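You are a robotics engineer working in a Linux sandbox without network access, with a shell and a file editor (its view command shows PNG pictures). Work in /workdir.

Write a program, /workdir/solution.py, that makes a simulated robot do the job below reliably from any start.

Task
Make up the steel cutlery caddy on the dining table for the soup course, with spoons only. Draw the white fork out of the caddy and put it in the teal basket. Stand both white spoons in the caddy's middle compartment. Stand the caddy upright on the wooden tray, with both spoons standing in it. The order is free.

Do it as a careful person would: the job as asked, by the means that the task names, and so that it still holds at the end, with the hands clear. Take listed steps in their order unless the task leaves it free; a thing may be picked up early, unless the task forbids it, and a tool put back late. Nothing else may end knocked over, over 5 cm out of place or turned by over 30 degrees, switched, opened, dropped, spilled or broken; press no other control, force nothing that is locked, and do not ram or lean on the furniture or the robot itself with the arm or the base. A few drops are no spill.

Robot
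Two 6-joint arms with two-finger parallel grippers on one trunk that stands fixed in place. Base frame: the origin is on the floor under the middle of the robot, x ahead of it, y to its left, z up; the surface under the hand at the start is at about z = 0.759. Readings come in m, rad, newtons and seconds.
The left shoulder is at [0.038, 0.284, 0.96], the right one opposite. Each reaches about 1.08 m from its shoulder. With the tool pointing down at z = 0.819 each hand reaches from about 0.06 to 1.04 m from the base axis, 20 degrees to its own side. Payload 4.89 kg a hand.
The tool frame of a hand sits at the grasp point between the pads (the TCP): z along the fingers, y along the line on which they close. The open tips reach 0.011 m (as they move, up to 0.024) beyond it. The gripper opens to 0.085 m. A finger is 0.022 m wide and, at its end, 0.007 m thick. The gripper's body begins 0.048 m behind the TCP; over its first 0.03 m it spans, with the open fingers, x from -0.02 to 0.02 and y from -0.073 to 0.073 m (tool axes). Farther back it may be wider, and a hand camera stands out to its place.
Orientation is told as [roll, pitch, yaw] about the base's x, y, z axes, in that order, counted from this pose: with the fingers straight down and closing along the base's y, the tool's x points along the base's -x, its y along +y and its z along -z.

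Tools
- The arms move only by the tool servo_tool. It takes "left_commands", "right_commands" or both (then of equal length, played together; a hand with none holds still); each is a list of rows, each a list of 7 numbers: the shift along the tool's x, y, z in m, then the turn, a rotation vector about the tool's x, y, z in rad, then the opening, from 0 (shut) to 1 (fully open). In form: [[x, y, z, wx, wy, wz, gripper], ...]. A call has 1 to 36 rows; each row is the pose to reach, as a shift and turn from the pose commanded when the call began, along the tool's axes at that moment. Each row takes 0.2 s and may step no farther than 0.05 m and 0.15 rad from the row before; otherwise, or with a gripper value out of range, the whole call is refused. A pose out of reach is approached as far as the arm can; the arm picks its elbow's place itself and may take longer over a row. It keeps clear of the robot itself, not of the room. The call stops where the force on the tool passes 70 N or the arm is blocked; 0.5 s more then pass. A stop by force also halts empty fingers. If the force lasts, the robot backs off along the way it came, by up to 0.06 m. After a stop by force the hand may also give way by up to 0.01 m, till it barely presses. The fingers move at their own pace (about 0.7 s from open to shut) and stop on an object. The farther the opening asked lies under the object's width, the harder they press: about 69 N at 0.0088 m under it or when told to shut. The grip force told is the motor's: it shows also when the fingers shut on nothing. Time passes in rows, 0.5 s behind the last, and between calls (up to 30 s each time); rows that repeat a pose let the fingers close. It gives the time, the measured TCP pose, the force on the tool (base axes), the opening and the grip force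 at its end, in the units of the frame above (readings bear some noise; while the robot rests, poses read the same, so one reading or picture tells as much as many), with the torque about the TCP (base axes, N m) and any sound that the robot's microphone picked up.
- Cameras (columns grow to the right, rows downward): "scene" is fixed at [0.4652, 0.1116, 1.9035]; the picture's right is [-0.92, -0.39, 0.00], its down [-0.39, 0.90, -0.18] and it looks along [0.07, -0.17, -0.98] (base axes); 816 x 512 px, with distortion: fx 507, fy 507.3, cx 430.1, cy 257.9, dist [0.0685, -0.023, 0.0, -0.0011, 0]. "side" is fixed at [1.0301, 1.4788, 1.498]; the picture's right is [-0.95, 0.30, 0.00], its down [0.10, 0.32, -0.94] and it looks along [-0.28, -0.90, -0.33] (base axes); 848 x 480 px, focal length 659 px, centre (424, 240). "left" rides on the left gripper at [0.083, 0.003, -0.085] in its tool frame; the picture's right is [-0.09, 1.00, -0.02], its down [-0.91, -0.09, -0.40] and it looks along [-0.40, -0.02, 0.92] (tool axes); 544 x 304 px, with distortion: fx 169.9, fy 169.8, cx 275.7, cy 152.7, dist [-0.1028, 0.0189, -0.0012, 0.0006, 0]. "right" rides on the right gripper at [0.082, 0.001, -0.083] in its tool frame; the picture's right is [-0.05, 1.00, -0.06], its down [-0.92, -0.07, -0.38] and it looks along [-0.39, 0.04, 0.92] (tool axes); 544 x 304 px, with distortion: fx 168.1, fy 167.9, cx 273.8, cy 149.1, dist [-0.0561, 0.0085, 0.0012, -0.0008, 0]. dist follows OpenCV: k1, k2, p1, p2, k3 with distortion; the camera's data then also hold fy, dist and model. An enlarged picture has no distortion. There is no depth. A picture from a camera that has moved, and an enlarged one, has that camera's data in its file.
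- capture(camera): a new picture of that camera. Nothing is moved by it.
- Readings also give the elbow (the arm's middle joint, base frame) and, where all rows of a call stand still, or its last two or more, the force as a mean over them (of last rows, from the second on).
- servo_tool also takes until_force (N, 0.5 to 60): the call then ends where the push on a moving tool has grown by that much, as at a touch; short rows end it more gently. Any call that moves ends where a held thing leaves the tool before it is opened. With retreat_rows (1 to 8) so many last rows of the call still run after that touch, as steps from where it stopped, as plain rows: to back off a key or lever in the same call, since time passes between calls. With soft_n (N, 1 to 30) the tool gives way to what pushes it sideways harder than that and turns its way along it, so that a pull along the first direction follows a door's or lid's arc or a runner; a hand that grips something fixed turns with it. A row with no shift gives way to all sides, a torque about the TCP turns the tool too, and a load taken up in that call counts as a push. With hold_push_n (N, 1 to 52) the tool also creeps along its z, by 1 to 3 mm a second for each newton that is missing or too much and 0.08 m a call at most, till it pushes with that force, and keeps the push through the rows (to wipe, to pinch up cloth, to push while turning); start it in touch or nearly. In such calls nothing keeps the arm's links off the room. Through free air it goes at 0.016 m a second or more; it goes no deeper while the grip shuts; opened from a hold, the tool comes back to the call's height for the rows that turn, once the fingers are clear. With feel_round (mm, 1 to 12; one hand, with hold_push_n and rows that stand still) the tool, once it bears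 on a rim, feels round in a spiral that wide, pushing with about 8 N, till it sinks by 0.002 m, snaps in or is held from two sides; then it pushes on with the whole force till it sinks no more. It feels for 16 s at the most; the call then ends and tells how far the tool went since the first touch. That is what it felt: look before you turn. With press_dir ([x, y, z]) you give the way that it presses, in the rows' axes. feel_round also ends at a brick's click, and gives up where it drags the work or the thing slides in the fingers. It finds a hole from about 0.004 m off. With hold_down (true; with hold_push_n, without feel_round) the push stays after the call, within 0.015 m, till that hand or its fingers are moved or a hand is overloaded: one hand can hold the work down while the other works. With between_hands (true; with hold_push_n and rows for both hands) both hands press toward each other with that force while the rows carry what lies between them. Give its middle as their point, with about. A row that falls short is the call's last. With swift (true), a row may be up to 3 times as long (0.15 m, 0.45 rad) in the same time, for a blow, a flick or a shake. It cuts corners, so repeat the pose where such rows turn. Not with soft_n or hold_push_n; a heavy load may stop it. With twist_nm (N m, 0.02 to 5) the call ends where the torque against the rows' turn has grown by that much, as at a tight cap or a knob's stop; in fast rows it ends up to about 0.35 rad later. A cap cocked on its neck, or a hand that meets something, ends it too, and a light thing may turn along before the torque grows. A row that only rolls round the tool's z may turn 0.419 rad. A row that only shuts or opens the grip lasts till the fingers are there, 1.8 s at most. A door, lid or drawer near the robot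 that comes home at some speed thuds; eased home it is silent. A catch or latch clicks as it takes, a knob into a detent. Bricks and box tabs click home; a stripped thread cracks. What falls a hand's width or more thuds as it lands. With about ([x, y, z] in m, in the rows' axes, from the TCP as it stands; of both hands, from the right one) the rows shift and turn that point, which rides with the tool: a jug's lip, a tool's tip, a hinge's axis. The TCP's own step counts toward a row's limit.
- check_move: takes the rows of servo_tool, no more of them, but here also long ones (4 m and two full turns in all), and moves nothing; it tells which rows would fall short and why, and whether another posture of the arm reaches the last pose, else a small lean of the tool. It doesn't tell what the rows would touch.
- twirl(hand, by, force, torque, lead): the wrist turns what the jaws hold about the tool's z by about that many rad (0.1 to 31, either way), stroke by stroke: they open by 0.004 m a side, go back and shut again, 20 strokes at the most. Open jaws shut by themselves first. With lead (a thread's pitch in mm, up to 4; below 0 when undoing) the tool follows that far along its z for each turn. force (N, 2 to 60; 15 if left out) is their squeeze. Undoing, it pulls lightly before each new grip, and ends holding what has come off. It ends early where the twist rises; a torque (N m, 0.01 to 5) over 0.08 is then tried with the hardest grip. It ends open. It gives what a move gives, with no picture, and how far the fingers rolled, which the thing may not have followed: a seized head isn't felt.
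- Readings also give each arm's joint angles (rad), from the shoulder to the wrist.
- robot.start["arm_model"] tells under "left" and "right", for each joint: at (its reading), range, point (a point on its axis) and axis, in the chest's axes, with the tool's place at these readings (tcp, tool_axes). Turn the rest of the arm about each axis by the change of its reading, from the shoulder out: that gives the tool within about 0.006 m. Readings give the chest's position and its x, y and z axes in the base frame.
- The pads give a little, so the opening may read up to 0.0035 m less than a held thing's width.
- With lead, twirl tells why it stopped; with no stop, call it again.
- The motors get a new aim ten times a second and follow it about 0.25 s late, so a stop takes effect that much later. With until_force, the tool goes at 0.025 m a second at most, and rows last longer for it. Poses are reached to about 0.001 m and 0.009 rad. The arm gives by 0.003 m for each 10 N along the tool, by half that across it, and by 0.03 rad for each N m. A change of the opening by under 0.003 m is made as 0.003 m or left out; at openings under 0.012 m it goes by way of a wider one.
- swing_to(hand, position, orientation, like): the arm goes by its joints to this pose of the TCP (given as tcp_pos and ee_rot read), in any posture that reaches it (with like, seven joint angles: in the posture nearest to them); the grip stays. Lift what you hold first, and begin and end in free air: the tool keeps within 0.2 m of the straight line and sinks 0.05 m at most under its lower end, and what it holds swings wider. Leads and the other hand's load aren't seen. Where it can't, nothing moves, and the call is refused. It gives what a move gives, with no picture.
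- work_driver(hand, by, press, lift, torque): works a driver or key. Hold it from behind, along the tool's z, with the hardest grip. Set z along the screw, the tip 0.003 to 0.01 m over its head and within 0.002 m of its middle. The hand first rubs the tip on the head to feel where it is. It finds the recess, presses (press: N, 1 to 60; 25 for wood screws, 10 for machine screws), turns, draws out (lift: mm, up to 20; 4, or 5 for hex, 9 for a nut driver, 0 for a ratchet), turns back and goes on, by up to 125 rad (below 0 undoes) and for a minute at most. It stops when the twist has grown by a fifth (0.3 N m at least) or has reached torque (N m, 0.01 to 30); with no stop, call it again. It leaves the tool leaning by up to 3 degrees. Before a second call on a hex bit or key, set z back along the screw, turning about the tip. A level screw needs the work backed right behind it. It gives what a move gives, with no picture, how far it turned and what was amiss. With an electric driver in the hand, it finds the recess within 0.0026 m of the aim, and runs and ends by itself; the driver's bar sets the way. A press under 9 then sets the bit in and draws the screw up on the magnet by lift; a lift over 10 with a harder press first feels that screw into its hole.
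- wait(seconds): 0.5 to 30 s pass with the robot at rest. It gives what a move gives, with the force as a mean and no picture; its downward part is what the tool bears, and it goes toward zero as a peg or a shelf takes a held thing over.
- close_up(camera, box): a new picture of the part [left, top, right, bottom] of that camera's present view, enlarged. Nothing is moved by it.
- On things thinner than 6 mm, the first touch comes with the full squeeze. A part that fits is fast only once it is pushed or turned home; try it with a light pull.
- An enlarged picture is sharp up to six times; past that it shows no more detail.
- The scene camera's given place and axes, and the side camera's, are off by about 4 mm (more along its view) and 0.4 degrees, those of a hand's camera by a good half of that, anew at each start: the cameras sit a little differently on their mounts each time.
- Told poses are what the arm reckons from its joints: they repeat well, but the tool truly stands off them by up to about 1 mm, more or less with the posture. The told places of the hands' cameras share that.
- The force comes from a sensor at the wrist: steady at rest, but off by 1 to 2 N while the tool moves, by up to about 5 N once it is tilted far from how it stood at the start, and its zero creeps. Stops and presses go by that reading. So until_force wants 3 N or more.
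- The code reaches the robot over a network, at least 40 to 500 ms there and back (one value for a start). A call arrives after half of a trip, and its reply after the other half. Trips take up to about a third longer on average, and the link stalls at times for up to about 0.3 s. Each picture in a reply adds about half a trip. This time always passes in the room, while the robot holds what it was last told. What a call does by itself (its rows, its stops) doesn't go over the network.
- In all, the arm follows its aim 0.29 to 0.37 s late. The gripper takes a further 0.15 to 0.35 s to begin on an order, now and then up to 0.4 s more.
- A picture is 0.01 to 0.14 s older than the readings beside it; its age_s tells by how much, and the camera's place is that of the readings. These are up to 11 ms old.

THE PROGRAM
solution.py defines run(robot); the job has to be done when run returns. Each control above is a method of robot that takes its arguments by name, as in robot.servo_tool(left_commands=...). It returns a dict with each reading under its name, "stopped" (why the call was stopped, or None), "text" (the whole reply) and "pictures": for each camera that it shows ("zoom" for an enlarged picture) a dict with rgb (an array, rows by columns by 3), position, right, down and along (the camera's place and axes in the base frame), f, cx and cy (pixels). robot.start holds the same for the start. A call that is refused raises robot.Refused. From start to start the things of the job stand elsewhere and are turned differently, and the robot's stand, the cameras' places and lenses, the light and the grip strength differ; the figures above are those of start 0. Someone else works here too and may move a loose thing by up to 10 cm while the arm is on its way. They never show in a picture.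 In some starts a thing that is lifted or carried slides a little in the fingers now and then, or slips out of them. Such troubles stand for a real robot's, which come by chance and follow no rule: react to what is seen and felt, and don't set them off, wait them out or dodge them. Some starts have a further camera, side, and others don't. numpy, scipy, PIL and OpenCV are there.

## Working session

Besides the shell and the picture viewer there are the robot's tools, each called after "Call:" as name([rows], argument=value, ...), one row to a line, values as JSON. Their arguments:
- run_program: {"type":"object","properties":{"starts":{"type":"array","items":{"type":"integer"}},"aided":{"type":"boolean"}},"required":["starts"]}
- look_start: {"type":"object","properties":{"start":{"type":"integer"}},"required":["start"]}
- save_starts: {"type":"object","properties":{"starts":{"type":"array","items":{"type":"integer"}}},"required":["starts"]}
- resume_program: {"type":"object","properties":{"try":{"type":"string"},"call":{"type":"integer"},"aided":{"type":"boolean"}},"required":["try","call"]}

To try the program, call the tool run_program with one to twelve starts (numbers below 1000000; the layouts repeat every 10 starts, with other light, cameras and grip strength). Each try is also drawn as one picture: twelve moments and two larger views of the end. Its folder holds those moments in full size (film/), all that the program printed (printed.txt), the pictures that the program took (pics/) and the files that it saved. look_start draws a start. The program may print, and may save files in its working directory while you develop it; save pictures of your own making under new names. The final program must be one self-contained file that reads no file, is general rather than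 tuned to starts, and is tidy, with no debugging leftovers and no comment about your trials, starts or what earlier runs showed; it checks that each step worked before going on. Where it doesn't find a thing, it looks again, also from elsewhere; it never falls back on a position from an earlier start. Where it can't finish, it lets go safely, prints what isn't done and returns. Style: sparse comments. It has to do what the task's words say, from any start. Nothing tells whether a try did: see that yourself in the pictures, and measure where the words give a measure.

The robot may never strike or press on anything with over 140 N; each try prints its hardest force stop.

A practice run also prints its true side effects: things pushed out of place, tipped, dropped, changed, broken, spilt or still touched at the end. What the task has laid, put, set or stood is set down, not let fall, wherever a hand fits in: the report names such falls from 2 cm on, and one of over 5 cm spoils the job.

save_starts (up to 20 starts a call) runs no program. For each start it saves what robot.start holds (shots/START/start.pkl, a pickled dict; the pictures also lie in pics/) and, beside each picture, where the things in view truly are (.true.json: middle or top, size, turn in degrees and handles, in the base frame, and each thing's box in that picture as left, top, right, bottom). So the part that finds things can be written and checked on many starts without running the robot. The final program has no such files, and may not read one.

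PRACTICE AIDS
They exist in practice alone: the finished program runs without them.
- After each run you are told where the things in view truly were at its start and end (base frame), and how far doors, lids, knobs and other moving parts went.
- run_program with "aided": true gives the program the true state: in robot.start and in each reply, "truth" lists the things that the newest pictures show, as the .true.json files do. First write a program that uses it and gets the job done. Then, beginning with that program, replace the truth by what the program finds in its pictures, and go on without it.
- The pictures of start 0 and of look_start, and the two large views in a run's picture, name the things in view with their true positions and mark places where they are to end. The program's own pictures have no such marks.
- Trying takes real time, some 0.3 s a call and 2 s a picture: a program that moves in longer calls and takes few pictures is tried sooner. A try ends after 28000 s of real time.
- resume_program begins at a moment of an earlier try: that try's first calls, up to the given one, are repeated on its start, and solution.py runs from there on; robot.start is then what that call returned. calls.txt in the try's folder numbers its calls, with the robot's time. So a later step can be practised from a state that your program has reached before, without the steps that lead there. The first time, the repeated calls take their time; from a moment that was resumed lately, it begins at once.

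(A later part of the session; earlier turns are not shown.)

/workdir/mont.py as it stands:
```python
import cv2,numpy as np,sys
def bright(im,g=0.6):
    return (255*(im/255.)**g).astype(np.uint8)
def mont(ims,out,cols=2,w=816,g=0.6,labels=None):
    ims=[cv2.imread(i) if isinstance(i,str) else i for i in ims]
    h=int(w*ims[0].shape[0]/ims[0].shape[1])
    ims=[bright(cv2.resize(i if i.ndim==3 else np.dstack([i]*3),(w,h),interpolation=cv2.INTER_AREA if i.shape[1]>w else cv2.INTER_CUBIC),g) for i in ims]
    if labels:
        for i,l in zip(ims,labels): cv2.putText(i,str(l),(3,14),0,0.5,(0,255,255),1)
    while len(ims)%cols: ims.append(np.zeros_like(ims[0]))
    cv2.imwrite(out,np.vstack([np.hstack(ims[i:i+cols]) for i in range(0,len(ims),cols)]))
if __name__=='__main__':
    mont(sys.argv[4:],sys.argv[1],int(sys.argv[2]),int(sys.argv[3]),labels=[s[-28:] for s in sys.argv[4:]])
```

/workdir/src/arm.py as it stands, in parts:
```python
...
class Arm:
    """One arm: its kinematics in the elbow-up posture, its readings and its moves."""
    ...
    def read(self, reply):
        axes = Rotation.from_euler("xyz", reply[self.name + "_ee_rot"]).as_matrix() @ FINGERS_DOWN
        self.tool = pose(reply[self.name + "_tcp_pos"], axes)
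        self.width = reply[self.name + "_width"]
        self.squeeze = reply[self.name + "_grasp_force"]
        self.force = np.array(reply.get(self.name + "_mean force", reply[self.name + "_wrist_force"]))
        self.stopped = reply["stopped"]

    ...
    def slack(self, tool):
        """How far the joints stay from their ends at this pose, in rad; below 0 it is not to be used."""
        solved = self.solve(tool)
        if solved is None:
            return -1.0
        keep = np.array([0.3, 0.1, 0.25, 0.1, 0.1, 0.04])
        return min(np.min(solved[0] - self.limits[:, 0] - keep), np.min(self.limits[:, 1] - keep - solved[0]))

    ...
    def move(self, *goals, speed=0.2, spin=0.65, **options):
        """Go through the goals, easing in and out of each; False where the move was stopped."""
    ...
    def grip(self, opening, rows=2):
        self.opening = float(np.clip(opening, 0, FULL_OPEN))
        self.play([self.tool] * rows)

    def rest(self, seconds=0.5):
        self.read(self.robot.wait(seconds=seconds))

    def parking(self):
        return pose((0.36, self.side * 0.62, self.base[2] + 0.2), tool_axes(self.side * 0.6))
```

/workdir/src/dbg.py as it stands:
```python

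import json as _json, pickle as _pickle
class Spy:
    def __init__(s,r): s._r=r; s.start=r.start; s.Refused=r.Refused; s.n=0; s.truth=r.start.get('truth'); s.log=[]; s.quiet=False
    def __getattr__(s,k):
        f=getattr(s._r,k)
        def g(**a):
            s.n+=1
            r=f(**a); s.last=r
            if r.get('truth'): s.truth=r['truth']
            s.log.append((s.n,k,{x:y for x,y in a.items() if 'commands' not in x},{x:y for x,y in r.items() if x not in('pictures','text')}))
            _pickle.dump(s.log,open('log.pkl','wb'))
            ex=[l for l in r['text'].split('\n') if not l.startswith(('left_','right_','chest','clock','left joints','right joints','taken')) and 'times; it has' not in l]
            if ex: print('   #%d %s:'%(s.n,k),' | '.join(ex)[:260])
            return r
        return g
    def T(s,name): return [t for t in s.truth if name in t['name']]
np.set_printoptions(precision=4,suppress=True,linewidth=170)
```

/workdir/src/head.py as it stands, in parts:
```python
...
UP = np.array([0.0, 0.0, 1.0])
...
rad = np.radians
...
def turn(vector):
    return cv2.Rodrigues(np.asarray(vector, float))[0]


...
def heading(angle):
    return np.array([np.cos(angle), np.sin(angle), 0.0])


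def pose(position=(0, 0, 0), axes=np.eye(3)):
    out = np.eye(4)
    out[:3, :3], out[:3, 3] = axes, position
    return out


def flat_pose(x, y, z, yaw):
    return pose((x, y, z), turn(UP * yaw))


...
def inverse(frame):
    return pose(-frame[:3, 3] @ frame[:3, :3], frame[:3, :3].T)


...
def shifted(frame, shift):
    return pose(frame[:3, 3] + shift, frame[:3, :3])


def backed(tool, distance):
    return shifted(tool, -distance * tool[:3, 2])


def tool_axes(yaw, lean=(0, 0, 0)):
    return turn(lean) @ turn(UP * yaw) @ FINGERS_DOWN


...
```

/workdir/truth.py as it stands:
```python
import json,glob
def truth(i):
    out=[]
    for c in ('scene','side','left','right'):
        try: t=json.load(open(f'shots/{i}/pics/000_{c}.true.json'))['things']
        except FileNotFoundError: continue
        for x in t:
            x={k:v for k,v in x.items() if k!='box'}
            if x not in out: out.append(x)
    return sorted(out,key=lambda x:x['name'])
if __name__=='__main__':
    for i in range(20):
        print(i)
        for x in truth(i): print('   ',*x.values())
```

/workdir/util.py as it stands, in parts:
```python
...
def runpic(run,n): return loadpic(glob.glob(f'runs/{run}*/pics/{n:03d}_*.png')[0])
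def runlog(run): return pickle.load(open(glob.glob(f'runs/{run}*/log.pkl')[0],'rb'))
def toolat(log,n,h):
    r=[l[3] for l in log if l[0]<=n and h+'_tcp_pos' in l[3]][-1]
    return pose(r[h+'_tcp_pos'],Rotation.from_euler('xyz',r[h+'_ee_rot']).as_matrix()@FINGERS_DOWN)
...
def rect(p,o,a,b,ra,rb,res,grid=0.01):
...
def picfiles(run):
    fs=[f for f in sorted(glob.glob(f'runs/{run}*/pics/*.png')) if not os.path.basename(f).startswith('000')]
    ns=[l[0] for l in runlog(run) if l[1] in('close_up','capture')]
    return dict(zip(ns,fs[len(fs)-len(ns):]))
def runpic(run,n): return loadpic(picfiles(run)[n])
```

View /workdir/v/b.png

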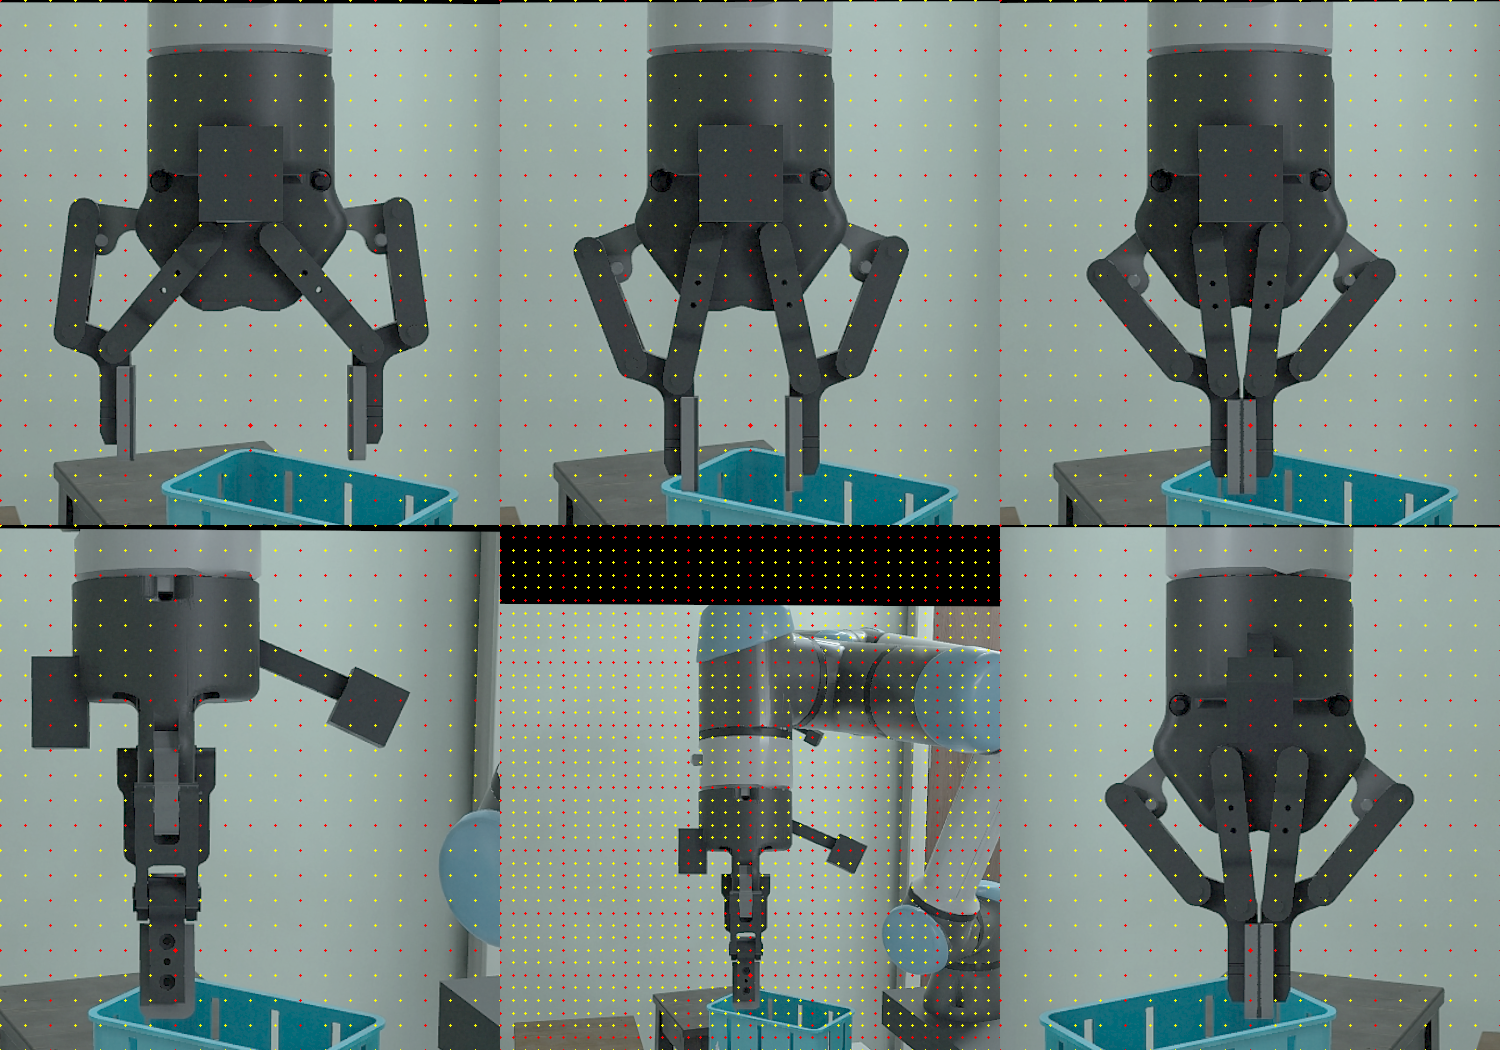

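```bash
cd /workdir; P=runs/003_start0/pics; python3 mont.py v/a.png 3 600 $P/019_scene.png $P/02[2-3]_zoom.png $P/02[6-9]_zoom.png $P/03[01]_zoom.png
```

```text
(no output)
```

View /workdir/v/a.png

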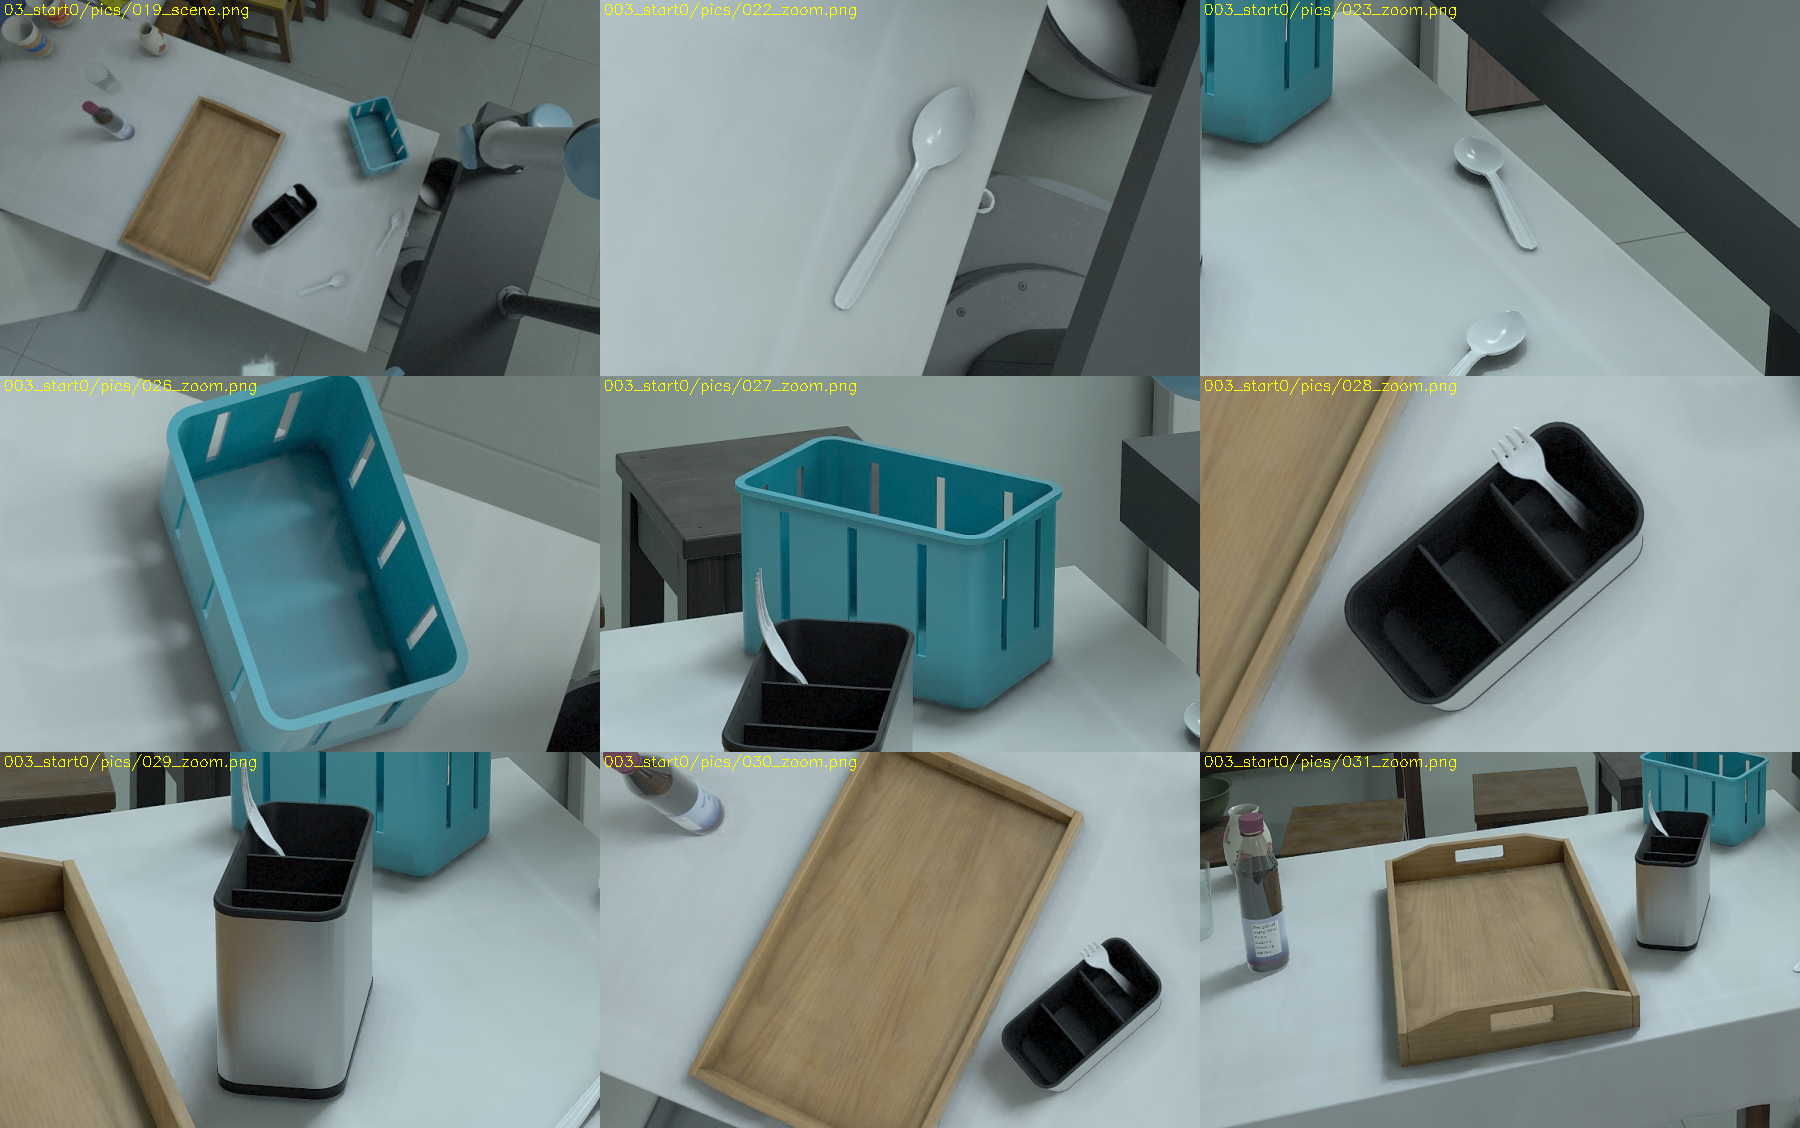

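```bash
cd /workdir; cat > src/e2.py <<'E'
def proj(p,P):
    d=np.asarray(P)-p['position']
    return p['cx']+p['f']*d@p['right']/(d@p['along']),p['cy']+p['f']*d@p['down']/(d@p['along'])
def tpose(t): return pose(t['centre'],turn(UP*rad(t['yaw']))@turn([0,-rad(t['tilt']),0]))
def hold(point,theta,pad):
    c,s=np.cos(theta),np.sin(theta)
    A=np.array([[-s,0,c],[0,1,0],[-c,0,-s]]).T
    return pose(np.array(point)-A@pad,A)
def run(robot):
    robot=Spy(robot); s=robot.start
    L,R=Arm(robot,'left'),Arm(robot,'right')
    T={k:robot.T(k) for k in ('fork','spoon','basket','cutlery','tray')}
    def show(a,m=''): print(robot.n,m,a.name,a.tool[:3,3],a.force,a.width,a.squeeze)
    def zoom(cam,P,size,m=''):
        p=s['pictures'][cam]; u,v=proj(p,P); h=size*p['f']/np.linalg.norm(P-p['position'])
        robot.close_up(camera=cam,box=[int(u-h),int(v-h),int(u+h),int(v+h)]); print('pic',robot.n,m)
    def hz(a,m): robot.close_up(camera=a.name,box=[150,0,400,240]); print('pic',robot.n,m)
    def tr(n): print('   truth',[(t['centre'],t['yaw'],t['tilt'],t['foot_top_z']) for t in robot.T(n)])
    def go(a,*g,**k):
        print('   slack',[round(a.slack(x),2) for x in g]); return a.move(*g,**k)
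    def display(a,G,name):
        c=s['pictures']['side']['position']
        P=np.array([0.62,0.0,1.1]); d=c-P; az=np.arctan2(d[1],d[0]); el=np.arctan2(d[2],np.hypot(d[0],d[1]))
        O=pose(P,turn(-heading(az+np.pi/2)*el)@turn(UP*(az-np.pi/2))@turn([0,-rad(40),0]))
        go(a,O@G); zoom('side',P,0.09,name+' edge'); np.save(name+'_edge',a.tool@inverse(G)); tr(name)
        O=pose(P,turn(UP*(az+np.pi))@turn([0,-(np.pi/2-el),0]))
        go(a,O@G); zoom('side',P,0.09,name+' face'); np.save(name+'_face',a.tool@inverse(G)); tr(name)
        O=pose(P,turn(UP*(az))@turn([0,-rad(75),0]))
        go(a,O@G); zoom('side',P,0.09,name+' back'); np.save(name+'_back',a.tool@inverse(G)); tr(name)
    C=tpose(T['cutlery'][0]); zt=T['cutlery'][0]['foot_top_z'][0]; C[2,3]=zt
    B=tpose(T['basket'][0]); B[2,3]=zt
    L.move(L.parking())
    F=tpose(T['fork'][0]); G=hold((0.056,0,-0.002),rad(62),[0,0,0.015])
    R.opening=0.045; g=F@G
    go(R,backed(g,0.06)); hz(R,'fork pre'); go(R,g,speed=0.06); hz(R,'fork at'); R.grip(0.02,4); show(R,'gripped'); hz(R,'fork gripped'); zoom('side',g[:3,3],0.1); tr('fork')
    go(R,shifted(g,UP*0.14),speed=0.1); show(R,'lifted'); hz(R,'fork lifted')
    display(R,G,'fork')
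    sl=rad(21); O=B@flat_pose(0,0,0,np.pi)@pose((-0.082,0,0.009),turn([0,-sl,0]))@pose((0.082,0,0.004))
    go(R,shifted(O@G,UP*0.14)); go(R,shifted(O@G,UP*0.02),speed=0.1); go(R,O@G,speed=0.02,until_force=4); show(R,'in basket'); hz(R,'in basket'); zoom('side',R.tool[:3,3],0.15); tr('fork')
    R.grip(0.031,4); hz(R,'released'); tr('fork'); go(R,shifted(O@G,UP*0.2))
    for a,sp,u in ((R,T['spoon'][0],0.008),(L,T['spoon'][1],-0.008)):
        S=tpose(sp); S[2,3]=zt
        th=rad(48); low=0.0235*np.sin(th)+0.011*np.cos(th)
        G=hold((0.050,0,0.0),th,[-0.011,0,0.0235]); g=S@G; a.opening=0.048
        go(a,shifted(g,UP*0.2),shifted(g,UP*0.05)); hz(a,'spoon pre'); go(a,shifted(g,UP*0.008),speed=0.08); go(a,shifted(g,-UP*0.012),speed=0.008,until_force=3); show(a,'touch'); print(g[:3,3]); a.rest(); show(a,'rest')
        go(a,shifted(g,UP*0.001)); a.grip(0.029,4); show(a,'gripped'); hz(a,'spoon gripped'); zoom('side',g[:3,3],0.1); tr('spoon')
        G=inverse(S)@a.tool
        go(a,shifted(g,UP*0.2)); show(a,'lifted'); hz(a,'spoon lifted'); tr('spoon')
        if a is R: display(a,G,'spoon')
        O=C@pose((u,-0.003,0.011),turn(UP*np.pi/2)@turn([0,-rad(76),0]))@pose((0.0785,0,0))
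        go(a,shifted(O@G,UP*0.15)); hz(a,'over'); go(a,shifted(O@G,UP*0.01),speed=0.1); go(a,O@G,speed=0.02,until_force=3); show(a,'inserted'); zoom('side',a.tool[:3,3],0.1); tr('spoon')
        a.grip(0.044,4); go(a,backed(a.tool,0.06),speed=0.06); hz(a,'released'); tr('spoon'); go(a,shifted(a.tool,UP*0.1),a.parking())
    zoom('scene',C[:3,3]+UP*0.1,0.12,'both'); zoom('side',C[:3,3]+UP*0.1,0.12,'both')
    a=L; a.opening=0.024
    G=pose((0,-0.043,0.117),tool_axes(0)); g=C@G
    go(a,shifted(g,UP*0.12)); go(a,g,speed=0.06); a.rest(); show(a,'at caddy'); a.grip(0,4); show(a,'gripped'); zoom('side',a.tool[:3,3],0.15); tr('cutlery')
    go(a,shifted(g,UP*0.08),speed=0.05); a.rest(); show(a,'lifted'); print(robot.last['left_torque']); zoom('side',a.tool[:3,3],0.15); hz(a,'caddy'); tr('cutlery'); tr('spoon')
    D=flat_pose(0.85,0.1,T['tray'][0]['top'][2],rad(-91))
    go(a,shifted(D@G,UP*0.07),speed=0.1); go(a,shifted(D@G,UP*0.012),speed=0.06); go(a,shifted(D@G,-UP*0.01),speed=0.01,until_force=6); show(a,'down'); print((D@G)[:3,3]); a.rest(); show(a)
    a.grip(0.024,4); go(a,shifted(a.tool,UP*0.1),speed=0.06); a.move(a.parking()); zoom('scene',D[:3,3]+UP*0.1,0.12,'end'); tr('spoon'); tr('cutlery')
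E
cat src/head.py src/arm.py src/dbg.py src/e2.py > solution.py
```

```text
(no output)
```

Call:
run_program(starts=[0], aided=true)

```text
start 0: the program ran to its end; ended at 163 s after 92 calls; force stops 0; side effects: plastic fork was let fall 2 cm into its place; picture: runs/004_start0/film.png
truly, at the start (base frame, m): plastic fork middle [0.586, -0.031, 0.847], turned -11.0 degrees; slotted basket middle [0.442, -0.295, 0.817], turned 130.0 degrees; plastic spoon middle [0.293, -0.051, 0.765], turned -99.0 degrees; middle caddy compartment top [0.596, 0.03, 0.769], turned -116.0 degrees; plastic spoon middle [0.419, 0.171, 0.765], turned -139.0 degrees; cutlery caddy middle [0.596, 0.03, 0.822], turned -116.0 degrees; tray top [0.861, 0.034, 0.768], turned 89.0 degrees
truly, at the end (base frame, m): plastic fork middle [0.444, -0.293, 0.769], turned -52.0 degrees; slotted basket middle [0.442, -0.295, 0.817], turned 130.0 degrees; plastic spoon middle [0.293, -0.051, 0.765], turned -99.0 degrees; middle caddy compartment top [0.522, -0.01, 0.769], turned -124.0 degrees; plastic spoon middle [0.652, -0.016, 0.765], turned -63.0 degrees; cutlery caddy middle [0.522, -0.01, 0.822], turned -124.0 degrees; tray top [0.861, 0.034, 0.768], turned 89.0 degrees

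   slack [np.float64(0.72), np.float64(0.79)]
   slack [np.float64(0.42), np.float64(0.27)]
pic 55 spoon pre
   slack [np.float64(0.26)]
   slack [np.float64(0.26)]
   #57 servo_tool: stopped in row 9 (left hand): the force on the tool changed by as much as was asked; the commanded pose now lies on the row's line, as far along as the tool got
57 touch left [0.375  0.1334 0.7829] [-0.2 -0.2 -2.2] 0.0484 0.3
[0.3756 0.1332 0.7838]
58 rest left [0.375  0.1334 0.7829] [-0.45 -0.37 -2.09] 0.0484 0.1
   slack [np.float64(0.26)]
60 gripped left [0.3767 0.1328 0.7849] [-0.83 -1.14 -3.01] 0.034 26.4
pic 61 spoon gripped
pic 62 
   truth [([0.293, -0.051, 0.765], -99.0, 0, [0.759, 0.772]), ([0.42, 0.171, 0.765], -139.0, 1, [0.758, 0.772])]
   slack [np.float64(0.42)]
63 lifted left [0.3745 0.1337 0.9834] [-0.9 -0.7 -3.1] 0.034 25.3
pic 64 spoon lifted
   truth [([0.293, -0.051, 0.765], -99.0, 0, [0.759, 0.772]), ([0.42, 0.165, 0.964], -145.0, 4, [0.957, 0.972])]
   slack [np.float64(0.77)]
pic 66 over
   slack [np.float64(0.62)]
   slack [np.float64(0.61)]
68 inserted left [0.6034 0.0364 0.9079] [ 0.6 -1.1 -0.5] 0.036 36.4
pic 69 
   truth [([0.293, -0.051, 0.765], -99.0, 0, [0.759, 0.772]), ([0.618, 0.055, 0.864], -88.0, 78, [0.788, 0.94])]
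   slack [np.float64(0.55)]
pic 72 released
   truth [([0.293, -0.051, 0.765], -99.0, 0, [0.759, 0.772]), ([0.652, -0.016, 0.765], -63.0, 0, [0.759, 0.772])]
   slack [np.float64(0.68), np.float64(0.79)]
pic 74 both
pic 75 both
   slack [np.float64(1.04)]
   slack [np.float64(0.88)]
78 at caddy left [0.5572 0.0495 0.8761] [ 0.3   0.03 -0.07] 0.0245 0.2
79 gripped left [0.5572 0.0495 0.8761] [ 0.33  0.04 -0.04] 0.0 48.8
pic 80 
   truth [([0.522, -0.01, 0.822], -124.0, 0, [0.759, 0.884])]
   slack [np.float64(0.98)]
82 lifted left [0.5572 0.0491 0.9561] [ 0.13  0.1  -0.4 ] 0.0 49.4
[-0.01, 0.01, 0.01]
pic 83 
pic 84 caddy
   truth [([0.522, -0.01, 0.822], -124.0, 0, [0.759, 0.884])]
   truth [([0.293, -0.051, 0.765], -99.0, 0, [0.759, 0.772]), ([0.652, -0.016, 0.765], -63.0, 0, [0.759, 0.772])]
   slack [np.float64(0.59)]
   slack [np.float64(0.68)]
   slack [np.float64(0.71)]
87 down left [0.8072 0.1003 0.8746] [0.3 0.7 0.4] 0.0 49.6
[0.807  0.1008 0.885 ]
88  left [0.8072 0.1003 0.8748] [-0.12  0.73  0.11] 0.0 49.4
   slack [np.float64(0.55)]
pic 92 end
   truth [([0.293, -0.051, 0.765], -99.0, 0, [0.759, 0.772]), ([0.652, -0.016, 0.765], -63.0, 0, [0.759, 0.772])]
   truth [([0.522, -0.01, 0.822], -124.0, 0, [0.759, 0.884])]
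```

```bash
cd /workdir; grep -v slack runs/004_start0/printed.txt | head -48 | cut -c1-200 | grep -v "^pic"; grep "^pic" runs/004_start0/printed.txt | tr '\n' ';'; python3 -c "
from util import *
last=None
for n,k,a,r in runlog('004'):
    c=[t['centre'] for t in r['truth'] if 'cutlery' in t['name']]
    if c!=last: print(n,k,c)
    last=c
f=picfiles('004'); ks=list(f)[:20]
mont([f[k] for k in ks],'v/a.png',4,440,0.6,ks)
"
```

```text
6 gripped right [ 0.5999 -0.0338  0.9094] [0.48 0.44 2.49] 0.0248 27.6
   truth [([0.586, -0.029, 0.846], -14.0, 66, [0.768, 0.924])]
9 lifted right [ 0.6002 -0.0339  1.0493] [0.6 0.8 1.2] 0.0248 26.6
   truth [([0.62, 0.003, 1.1], -29.0, 37, [1.046, 1.155])]
   #13 servo_tool: right hand out of reach, approached as far as the arm can: row 17 (row 17: joint 3 at its end (1 is at the shoulder); short by 0.002 m and 0.07 rad)
   truth [([0.619, 0.014, 1.099], -73.0, 58, [1.026, 1.172])]
   truth [([0.617, -0.001, 1.099], 69.0, 73, [1.018, 1.18])]
19 in basket right [ 0.4723 -0.3308  0.8344] [-0.6  0.4  0.2] 0.0236 19.5
   truth [([0.44, -0.286, 0.8], -53.0, 27, [0.764, 0.836])]
   truth [([0.444, -0.293, 0.769], -52.0, 0, [0.763, 0.775])]
   #25 servo_tool: right hand out of reach, approached as far as the arm can: row 18 (row 18: the arm would meet the robot's body; short by 0.031 m and 0.0 rad)
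   #27 servo_tool: right hand out of reach, approached as far as the arm can: row 1 (row 1: the arm would meet the robot's body; short by 0.005 m and 0.0 rad)
   #28 servo_tool: right hand out of reach, approached as far as the arm can: row 3 (row 3: the arm would meet the robot's body; short by 0.003 m and 0.0 rad)
   #29 servo_tool: right hand out of reach, approached as far as the arm can: row 2 (row 2: the arm would meet the robot's body; short by 0.003 m and 0.0 rad)
   #30 servo_tool: right hand out of reach, approached as far as the arm can: row 2 (row 2: the arm would meet the robot's body; short by 0.003 m and 0.0 rad)
30 touch right [ 0.2831 -0.1087  0.9021] [-0.2  0.5  1.9] 0.0484 0.0
[ 0.284  -0.1078  0.7838]
31 rest right [ 0.2831 -0.1087  0.9021] [-0.21  0.33  1.82] 0.0484 0.0
   #32 servo_tool: right hand out of reach, approached as far as the arm can: row 1 (row 1: the arm would meet the robot's body; short by 0.013 m and 0.0 rad)
33 gripped right [ 0.2831 -0.1087  0.9021] [-0.22  0.27  1.84] 0.0284 0.1
   truth [([0.293, -0.051, 0.765], -99.0, 0, [0.759, 0.772]), ([0.419, 0.171, 0.765], -139.0, 0, [0.759, 0.772])]
36 lifted right [ 0.2837 -0.1074  0.9837] [-1.1 -0.7  1.5] 0.0284 0.1
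   truth [([0.293, -0.051, 0.765], -99.0, 0, [0.759, 0.772]), ([0.419, 0.171, 0.765], -139.0, 0, [0.759, 0.772])]
   truth [([0.293, -0.051, 0.765], -99.0, 0, [0.759, 0.772]), ([0.419, 0.171, 0.765], -139.0, 0, [0.759, 0.772])]
   #40 servo_tool: right hand out of reach, approached as far as the arm can: row 11 (row 11: joint 3 at its end (1 is at the shoulder); short by 0.008 m and 0.07 rad)
   truth [([0.293, -0.051, 0.765], -99.0, 0, [0.759, 0.772]), ([0.419, 0.171, 0.765], -139.0, 0, [0.759, 0.772])]
   truth [([0.293, -0.051, 0.765], -99.0, 0, [0.759, 0.772]), ([0.419, 0.171, 0.765], -139.0, 0, [0.759, 0.772])]
47 inserted right [0.4946 0.0698 0.9383] [0.7 0.9 2.2] 0.0284 0.1
pic 3 fork pre;pic 5 fork at;pic 7 fork gripped;pic 8 ;pic 10 fork lifted;pic 12 fork edge;pic 14 fork face;pic 16 fork back;pic 20 in basket;pic 21 ;pic 23 released;pic 26 spoon pre;pic 34 spoon gripped;pic 35 ;pic 37 spoon lifted;pic 39 spoon edge;pic 41 spoon face;pic 43 spoon back;pic 45 over;pic 48 ;pic 51 released;pic 55 spoon pre;pic 61 spoon gripped;pic 62 ;pic 64 spoon lifted;pic 66 over;pic 69 ;pic 72 released;pic 74 both;pic 75 both;pic 80 ;pic 83 ;pic 84 caddy;pic 92 end;1 servo_tool [[0.596, 0.03, 0.822]]
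6 servo_tool [[0.596, 0.032, 0.822]]
47 servo_tool [[0.536, -0.015, 0.822]]
67 servo_tool [[0.522, -0.01, 0.822]]
```

View /workdir/v/a.png

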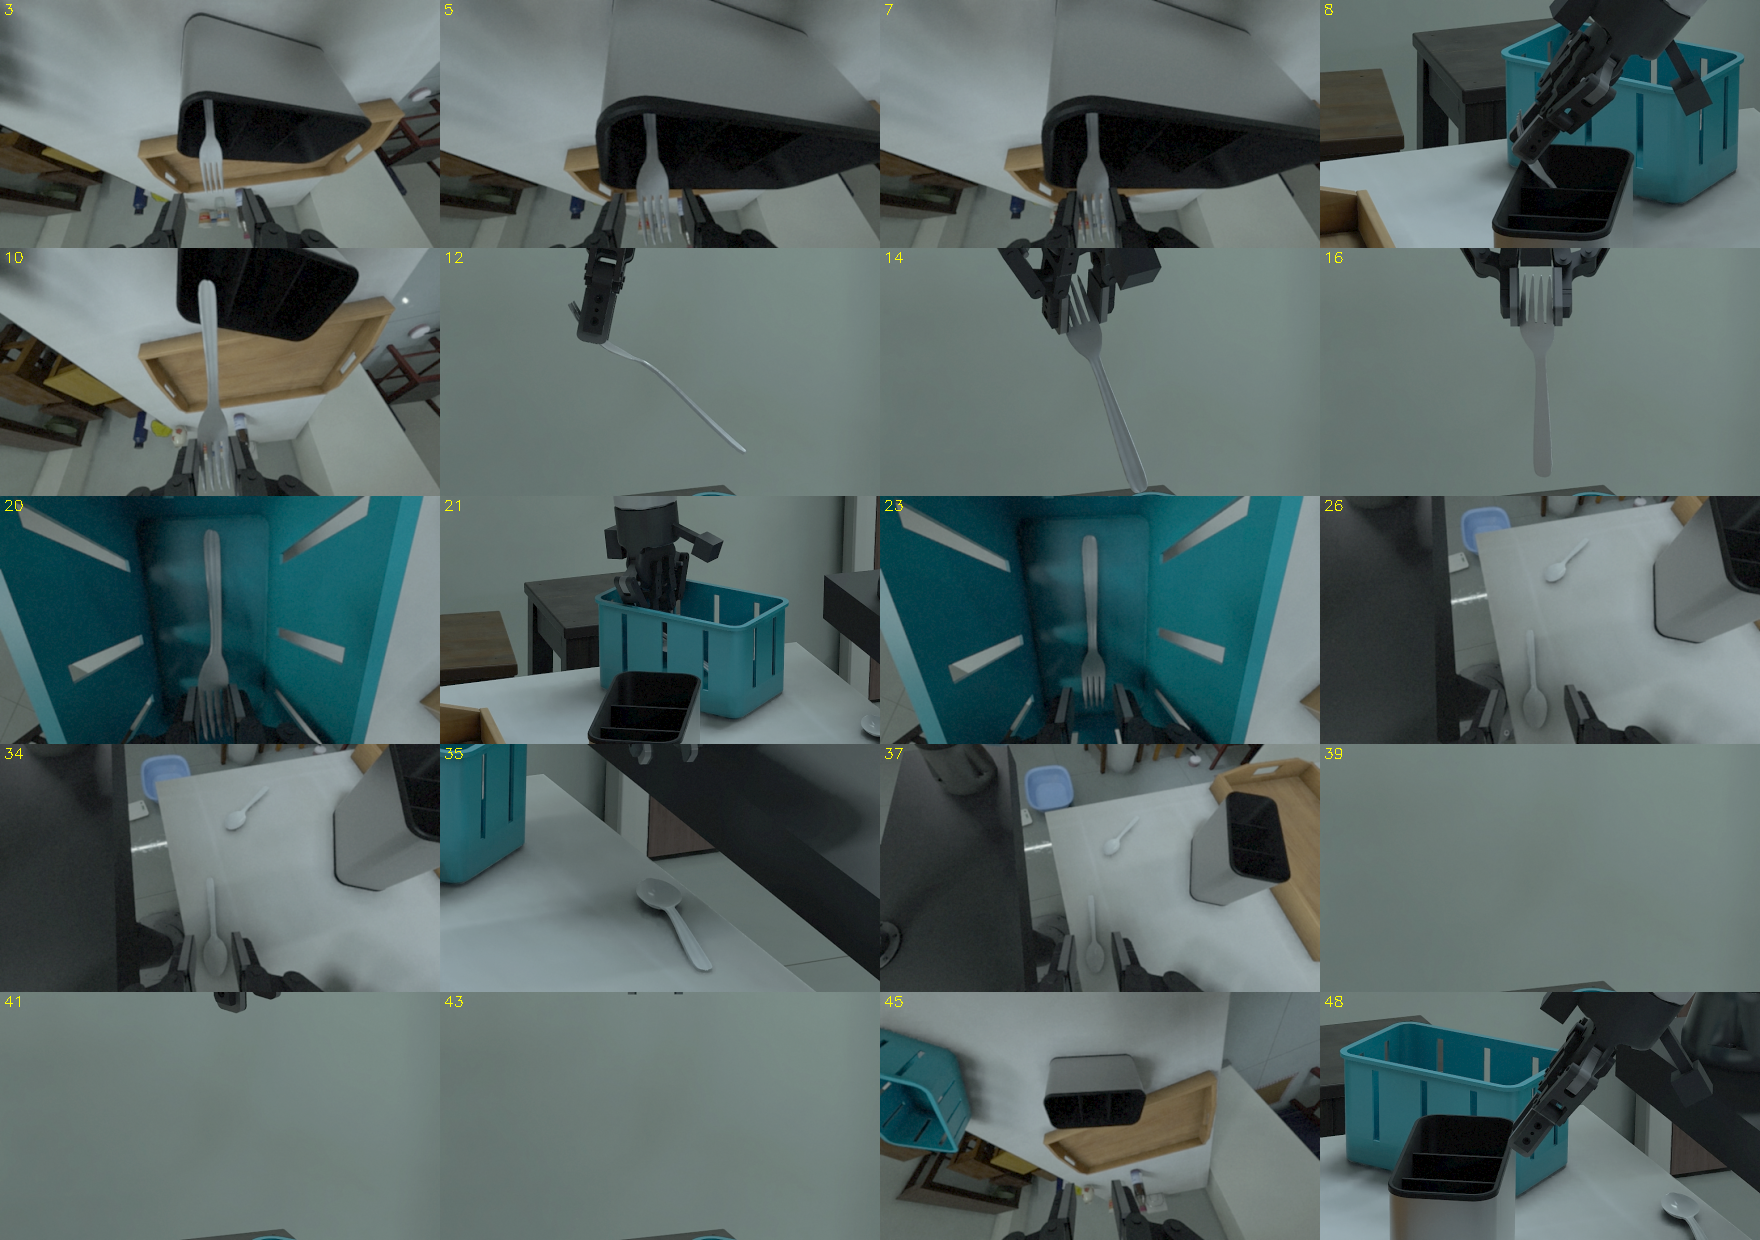

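```bash
cd /workdir; cat >> util.py <<'E'
def tpose(t): return pose(t.get('centre',t.get('top')),turn(UP*rad(t['yaw']))@turn([0,-rad(t.get('tilt',0)),0]))
def inhand(run):
    log=runlog(run)
    for n,k,a,r in log:
        if 'left_tcp_pos' not in r: continue
        for h in ('left','right'):
            if r[h+'_grasp_force']<3: continue
            T=toolat(log,n,h)
            ts=[t for t in r['truth'] if 'centre' in t and 'basket' not in t['name'] and (('cutlery' in t['name'])==(r[h+'_grasp_force']>42))]
            t=min(ts,key=lambda t:np.linalg.norm(t['centre']-T[:3,3]))
            if np.linalg.norm(t['centre']-T[:3,3])>0.12: continue
            X=inverse(T)@tpose(t)
            print(n,r['clock'],h,t['name'],(X[:3,3]*1000).round(0),'pitch %.0f yaw %.0f'%(np.degrees(np.arctan2(-X[0,0],-X[2,0])),np.degrees(np.arcsin(X[1,0]))),r[h+'_width'],r[h+'_grasp_force'])
E
python3 -c "
from util import *
inhand('004')
ims=[]
O=np.load('runs/004_start0/fork_edge.npy'); ims.append(rect(runpic('004',12),O[:3,3],O[:3,0],-O[:3,2],(-.1,.1),(-.025,.025),0.00015,0.005))
O=np.load('runs/004_start0/fork_back.npy'); ims.append(rect(runpic('004',16),O[:3,3],O[:3,0],O[:3,1],(-.1,.1),(-.025,.025),0.00015,0.005))
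t=[t for t in truth(0) if 'spoon' in t['name']]
O=tpose(t[0]); ims.append(rect(runpic('003',18),O[:3,3],O[:3,0],O[:3,1],(-.1,.1),(-.025,.025),0.00015,0.005))
O=tpose(t[1]); ims.append(rect(runpic('003',21),O[:3,3],O[:3,0],-O[:3,2],(-.1,.1),(-.025,.025),0.00015,0.005))
mont(ims,'v/a.png',1,1334,1)
"
```

```text
6 10.4 right plastic fork [51.  2. 40.] pitch 63 yaw -1 0.0248 27.6
9 13.3 right plastic fork [52.  1. 39.] pitch 64 yaw -2 0.0248 26.6
11 15.4 right plastic fork [52.  2. 40.] pitch 63 yaw -1 0.0248 26.6
13 19.6 right plastic fork [51.  3. 39.] pitch 60 yaw -2 0.0248 26.2
15 27.1 right plastic fork [52.  2. 39.] pitch 64 yaw -1 0.0248 26.8
17 32.9 right plastic fork [50.  3. 40.] pitch 58 yaw -2 0.0245 23.1
18 35.3 right plastic fork [50.  4. 41.] pitch 56 yaw -3 0.0236 20.0
19 37.6 right plastic fork [51.  4. 41.] pitch 56 yaw -3 0.0236 19.5
60 106.3 left plastic spoon [30. -0. 53.] pitch 47 yaw -0 0.034 26.4
63 108.5 left plastic spoon [28.  6. 51.] pitch 44 yaw -6 0.034 25.3
65 113.8 left plastic spoon [29.  5. 51.] pitch 46 yaw -5 0.034 25.2
67 116.6 left plastic spoon [21. 24. 39.] pitch 40 yaw -11 0.0364 35.9
68 118.3 left plastic spoon [20. 23. 39.] pitch 40 yaw -11 0.036 36.4
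79 139.5 left cutlery caddy [-69.  -6.  54.] pitch 90 yaw -8 0.0 48.8
```

View /workdir/v/a.png

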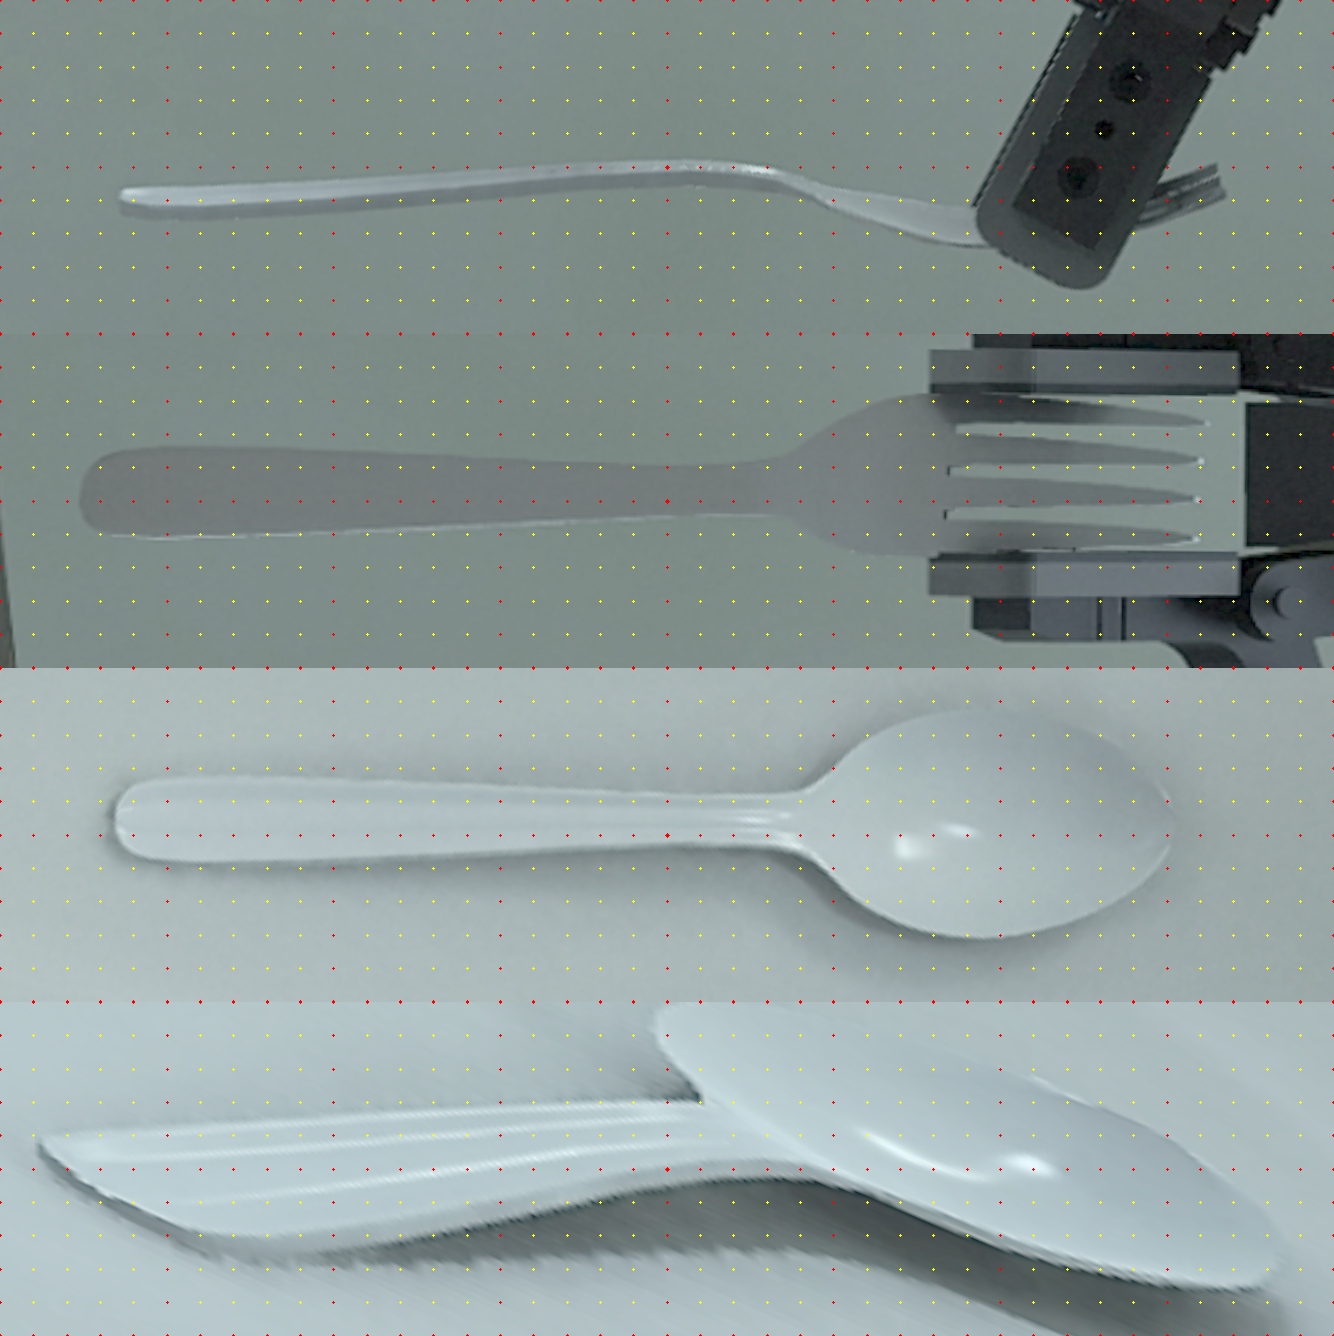

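```bash
cd /workdir; python3 - <<'E'
s=open('src/e2.py').read()
i=s.index("    C=tpose(T['cutlery'][0])")
s=s[:i].replace("print('   slack',[round(a.slack(x),2) for x in g]); ","")+'''
    zt=T['cutlery'][0]['foot_top_z'][0]
    def get(n):
        C=tpose(robot.T(n)[0]); C[2,3]=zt; return C
    L.move(L.parking())
    F=tpose(T['fork'][0]); G=hold((0.055,0,-0.002),rad(64),[0,0,0.017])
    R.opening=0.045; g=F@G
    go(R,backed(g,0.06)); go(R,g,speed=0.06); R.grip(0.018,4); show(R,'gripped'); zoom('side',g[:3,3],0.05); tr('fork')
    go(R,shifted(g,UP*0.14),speed=0.1); show(R,'lifted')
    B=get('basket'); G=inverse(tpose(robot.T('fork')[0]))@R.tool
    G=hold((0.055,0,-0.002),rad(64),[0,0,0.017])
    sl=rad(18); O=B@flat_pose(0,0,0,np.pi)@pose((-0.086,0,0.005),turn([0,-sl,0]))@pose((0.082,0,0.005))
    go(R,shifted(O@G,UP*0.17)); go(R,shifted(O@G,UP*0.02),speed=0.1); go(R,O@G,speed=0.01,until_force=4); show(R,'in basket'); zoom('side',R.tool[:3,3]+UP*0.05,0.08); zoom('scene',R.tool[:3,3]+UP*0.05,0.08); tr('fork'); tr('basket')
    R.grip(0.028,4); show(R); tr('fork'); tr('basket'); go(R,shifted(O@G,UP*0.2),R.parking())
    for a,k,u in ((L,0,0.014),(L,1,-0.014)):
        S=tpose(robot.T('spoon')[k]); S[2,3]=zt
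        th=rad(48)
        G=hold((0.051,0,0.0),th,[-0.011,0,0.0235]); g=S@G; a.opening=0.048
        go(a,shifted(g,UP*0.2),shifted(g,UP*0.05)); hz(a,'spoon pre'); go(a,shifted(g,UP*0.008),speed=0.08); go(a,shifted(g,-UP*0.012),speed=0.008,until_force=3); show(a,'touch')
        go(a,shifted(g,UP*0.0005)); a.grip(0.027,4); show(a,'gripped'); zoom('side',g[:3,3],0.05); tr('spoon')
        G=inverse(S)@a.tool
        go(a,shifted(g,UP*0.2)); show(a,'lifted'); hz(a,'spoon lifted'); tr('spoon')
        G=inverse(tpose(robot.T('spoon')[k])@pose((0,0,-0.006)))@a.tool
        if k==1: display(a,G,'spoon')
        O=get('cutlery')@pose((u*0.8,-0.004,0.012),turn([0,u*2,0])@turn(UP*np.pi/2)@turn([0,-rad(78 if k else 75),0]))@pose((0.0785,0,0))
        go(a,shifted(O@G,UP*0.15)); hz(a,'over'); go(a,shifted(O@G,UP*0.01),speed=0.1); go(a,O@G,speed=0.02,until_force=3); show(a,'inserted'); zoom('side',a.tool[:3,3],0.06); tr('spoon')
        a.grip(0.042,4); go(a,backed(a.tool,0.06),speed=0.06); hz(a,'released'); tr('spoon'); go(a,shifted(a.tool,UP*0.1),a.parking())
    C=get('cutlery')
    zoom('scene',C[:3,3]+UP*0.1,0.1,'both'); zoom('side',C[:3,3]+UP*0.12,0.07,'both')
    a=L; a.opening=0.018
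    for G,D in ((pose((0,-0.043,0.117),tool_axes(0)),C),(pose((-0.029,-0.012,0.113),tool_axes(np.pi/2,[rad(20),0,0])),flat_pose(0.86,0.05,T['tray'][0]['top'][2],rad(-91)))):
        g=get('cutlery')@G
        go(a,backed(g,0.12));  go(a,backed(g,0.05)); g=get('cutlery')@G; go(a,backed(g,0.05),g,speed=0.06); a.rest(); show(a,'at caddy'); hz(a,'caddy'); a.grip(0,4); show(a,'gripped'); zoom('side',a.tool[:3,3],0.07); tr('cutlery')
        go(a,shifted(g,UP*0.08),speed=0.05); a.rest(); show(a,'lifted'); print(robot.last['left_torque']); zoom('side',a.tool[:3,3],0.15); tr('cutlery'); tr('spoon')
        go(a,shifted(D@G,UP*0.07),speed=0.1); go(a,shifted(D@G,UP*0.015),speed=0.06); go(a,shifted(D@G,-UP*0.01),speed=0.01,until_force=6); show(a,'down'); print((D@G)[:3,3]); a.rest(); show(a)
        a.grip(0.018,4); go(a,backed(a.tool,0.1),speed=0.06); tr('spoon'); tr('cutlery')
    a.move(a.parking()); zoom('scene',D[:3,3]+UP*0.1,0.12,'end')
'''
open('src/e3.py','w').write(s)
E
sed -i 's/; print(.pic.,robot.n,m)//' src/e3.py
cat >> src/dbg.py <<'E'
import builtins as _b
_out=open('out.txt','w')
def print(*a): _b.print(*a,file=_out,flush=True)
E
cat src/head.py src/arm.py src/dbg.py src/e3.py > solution.py
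```

```text
(no output)
```

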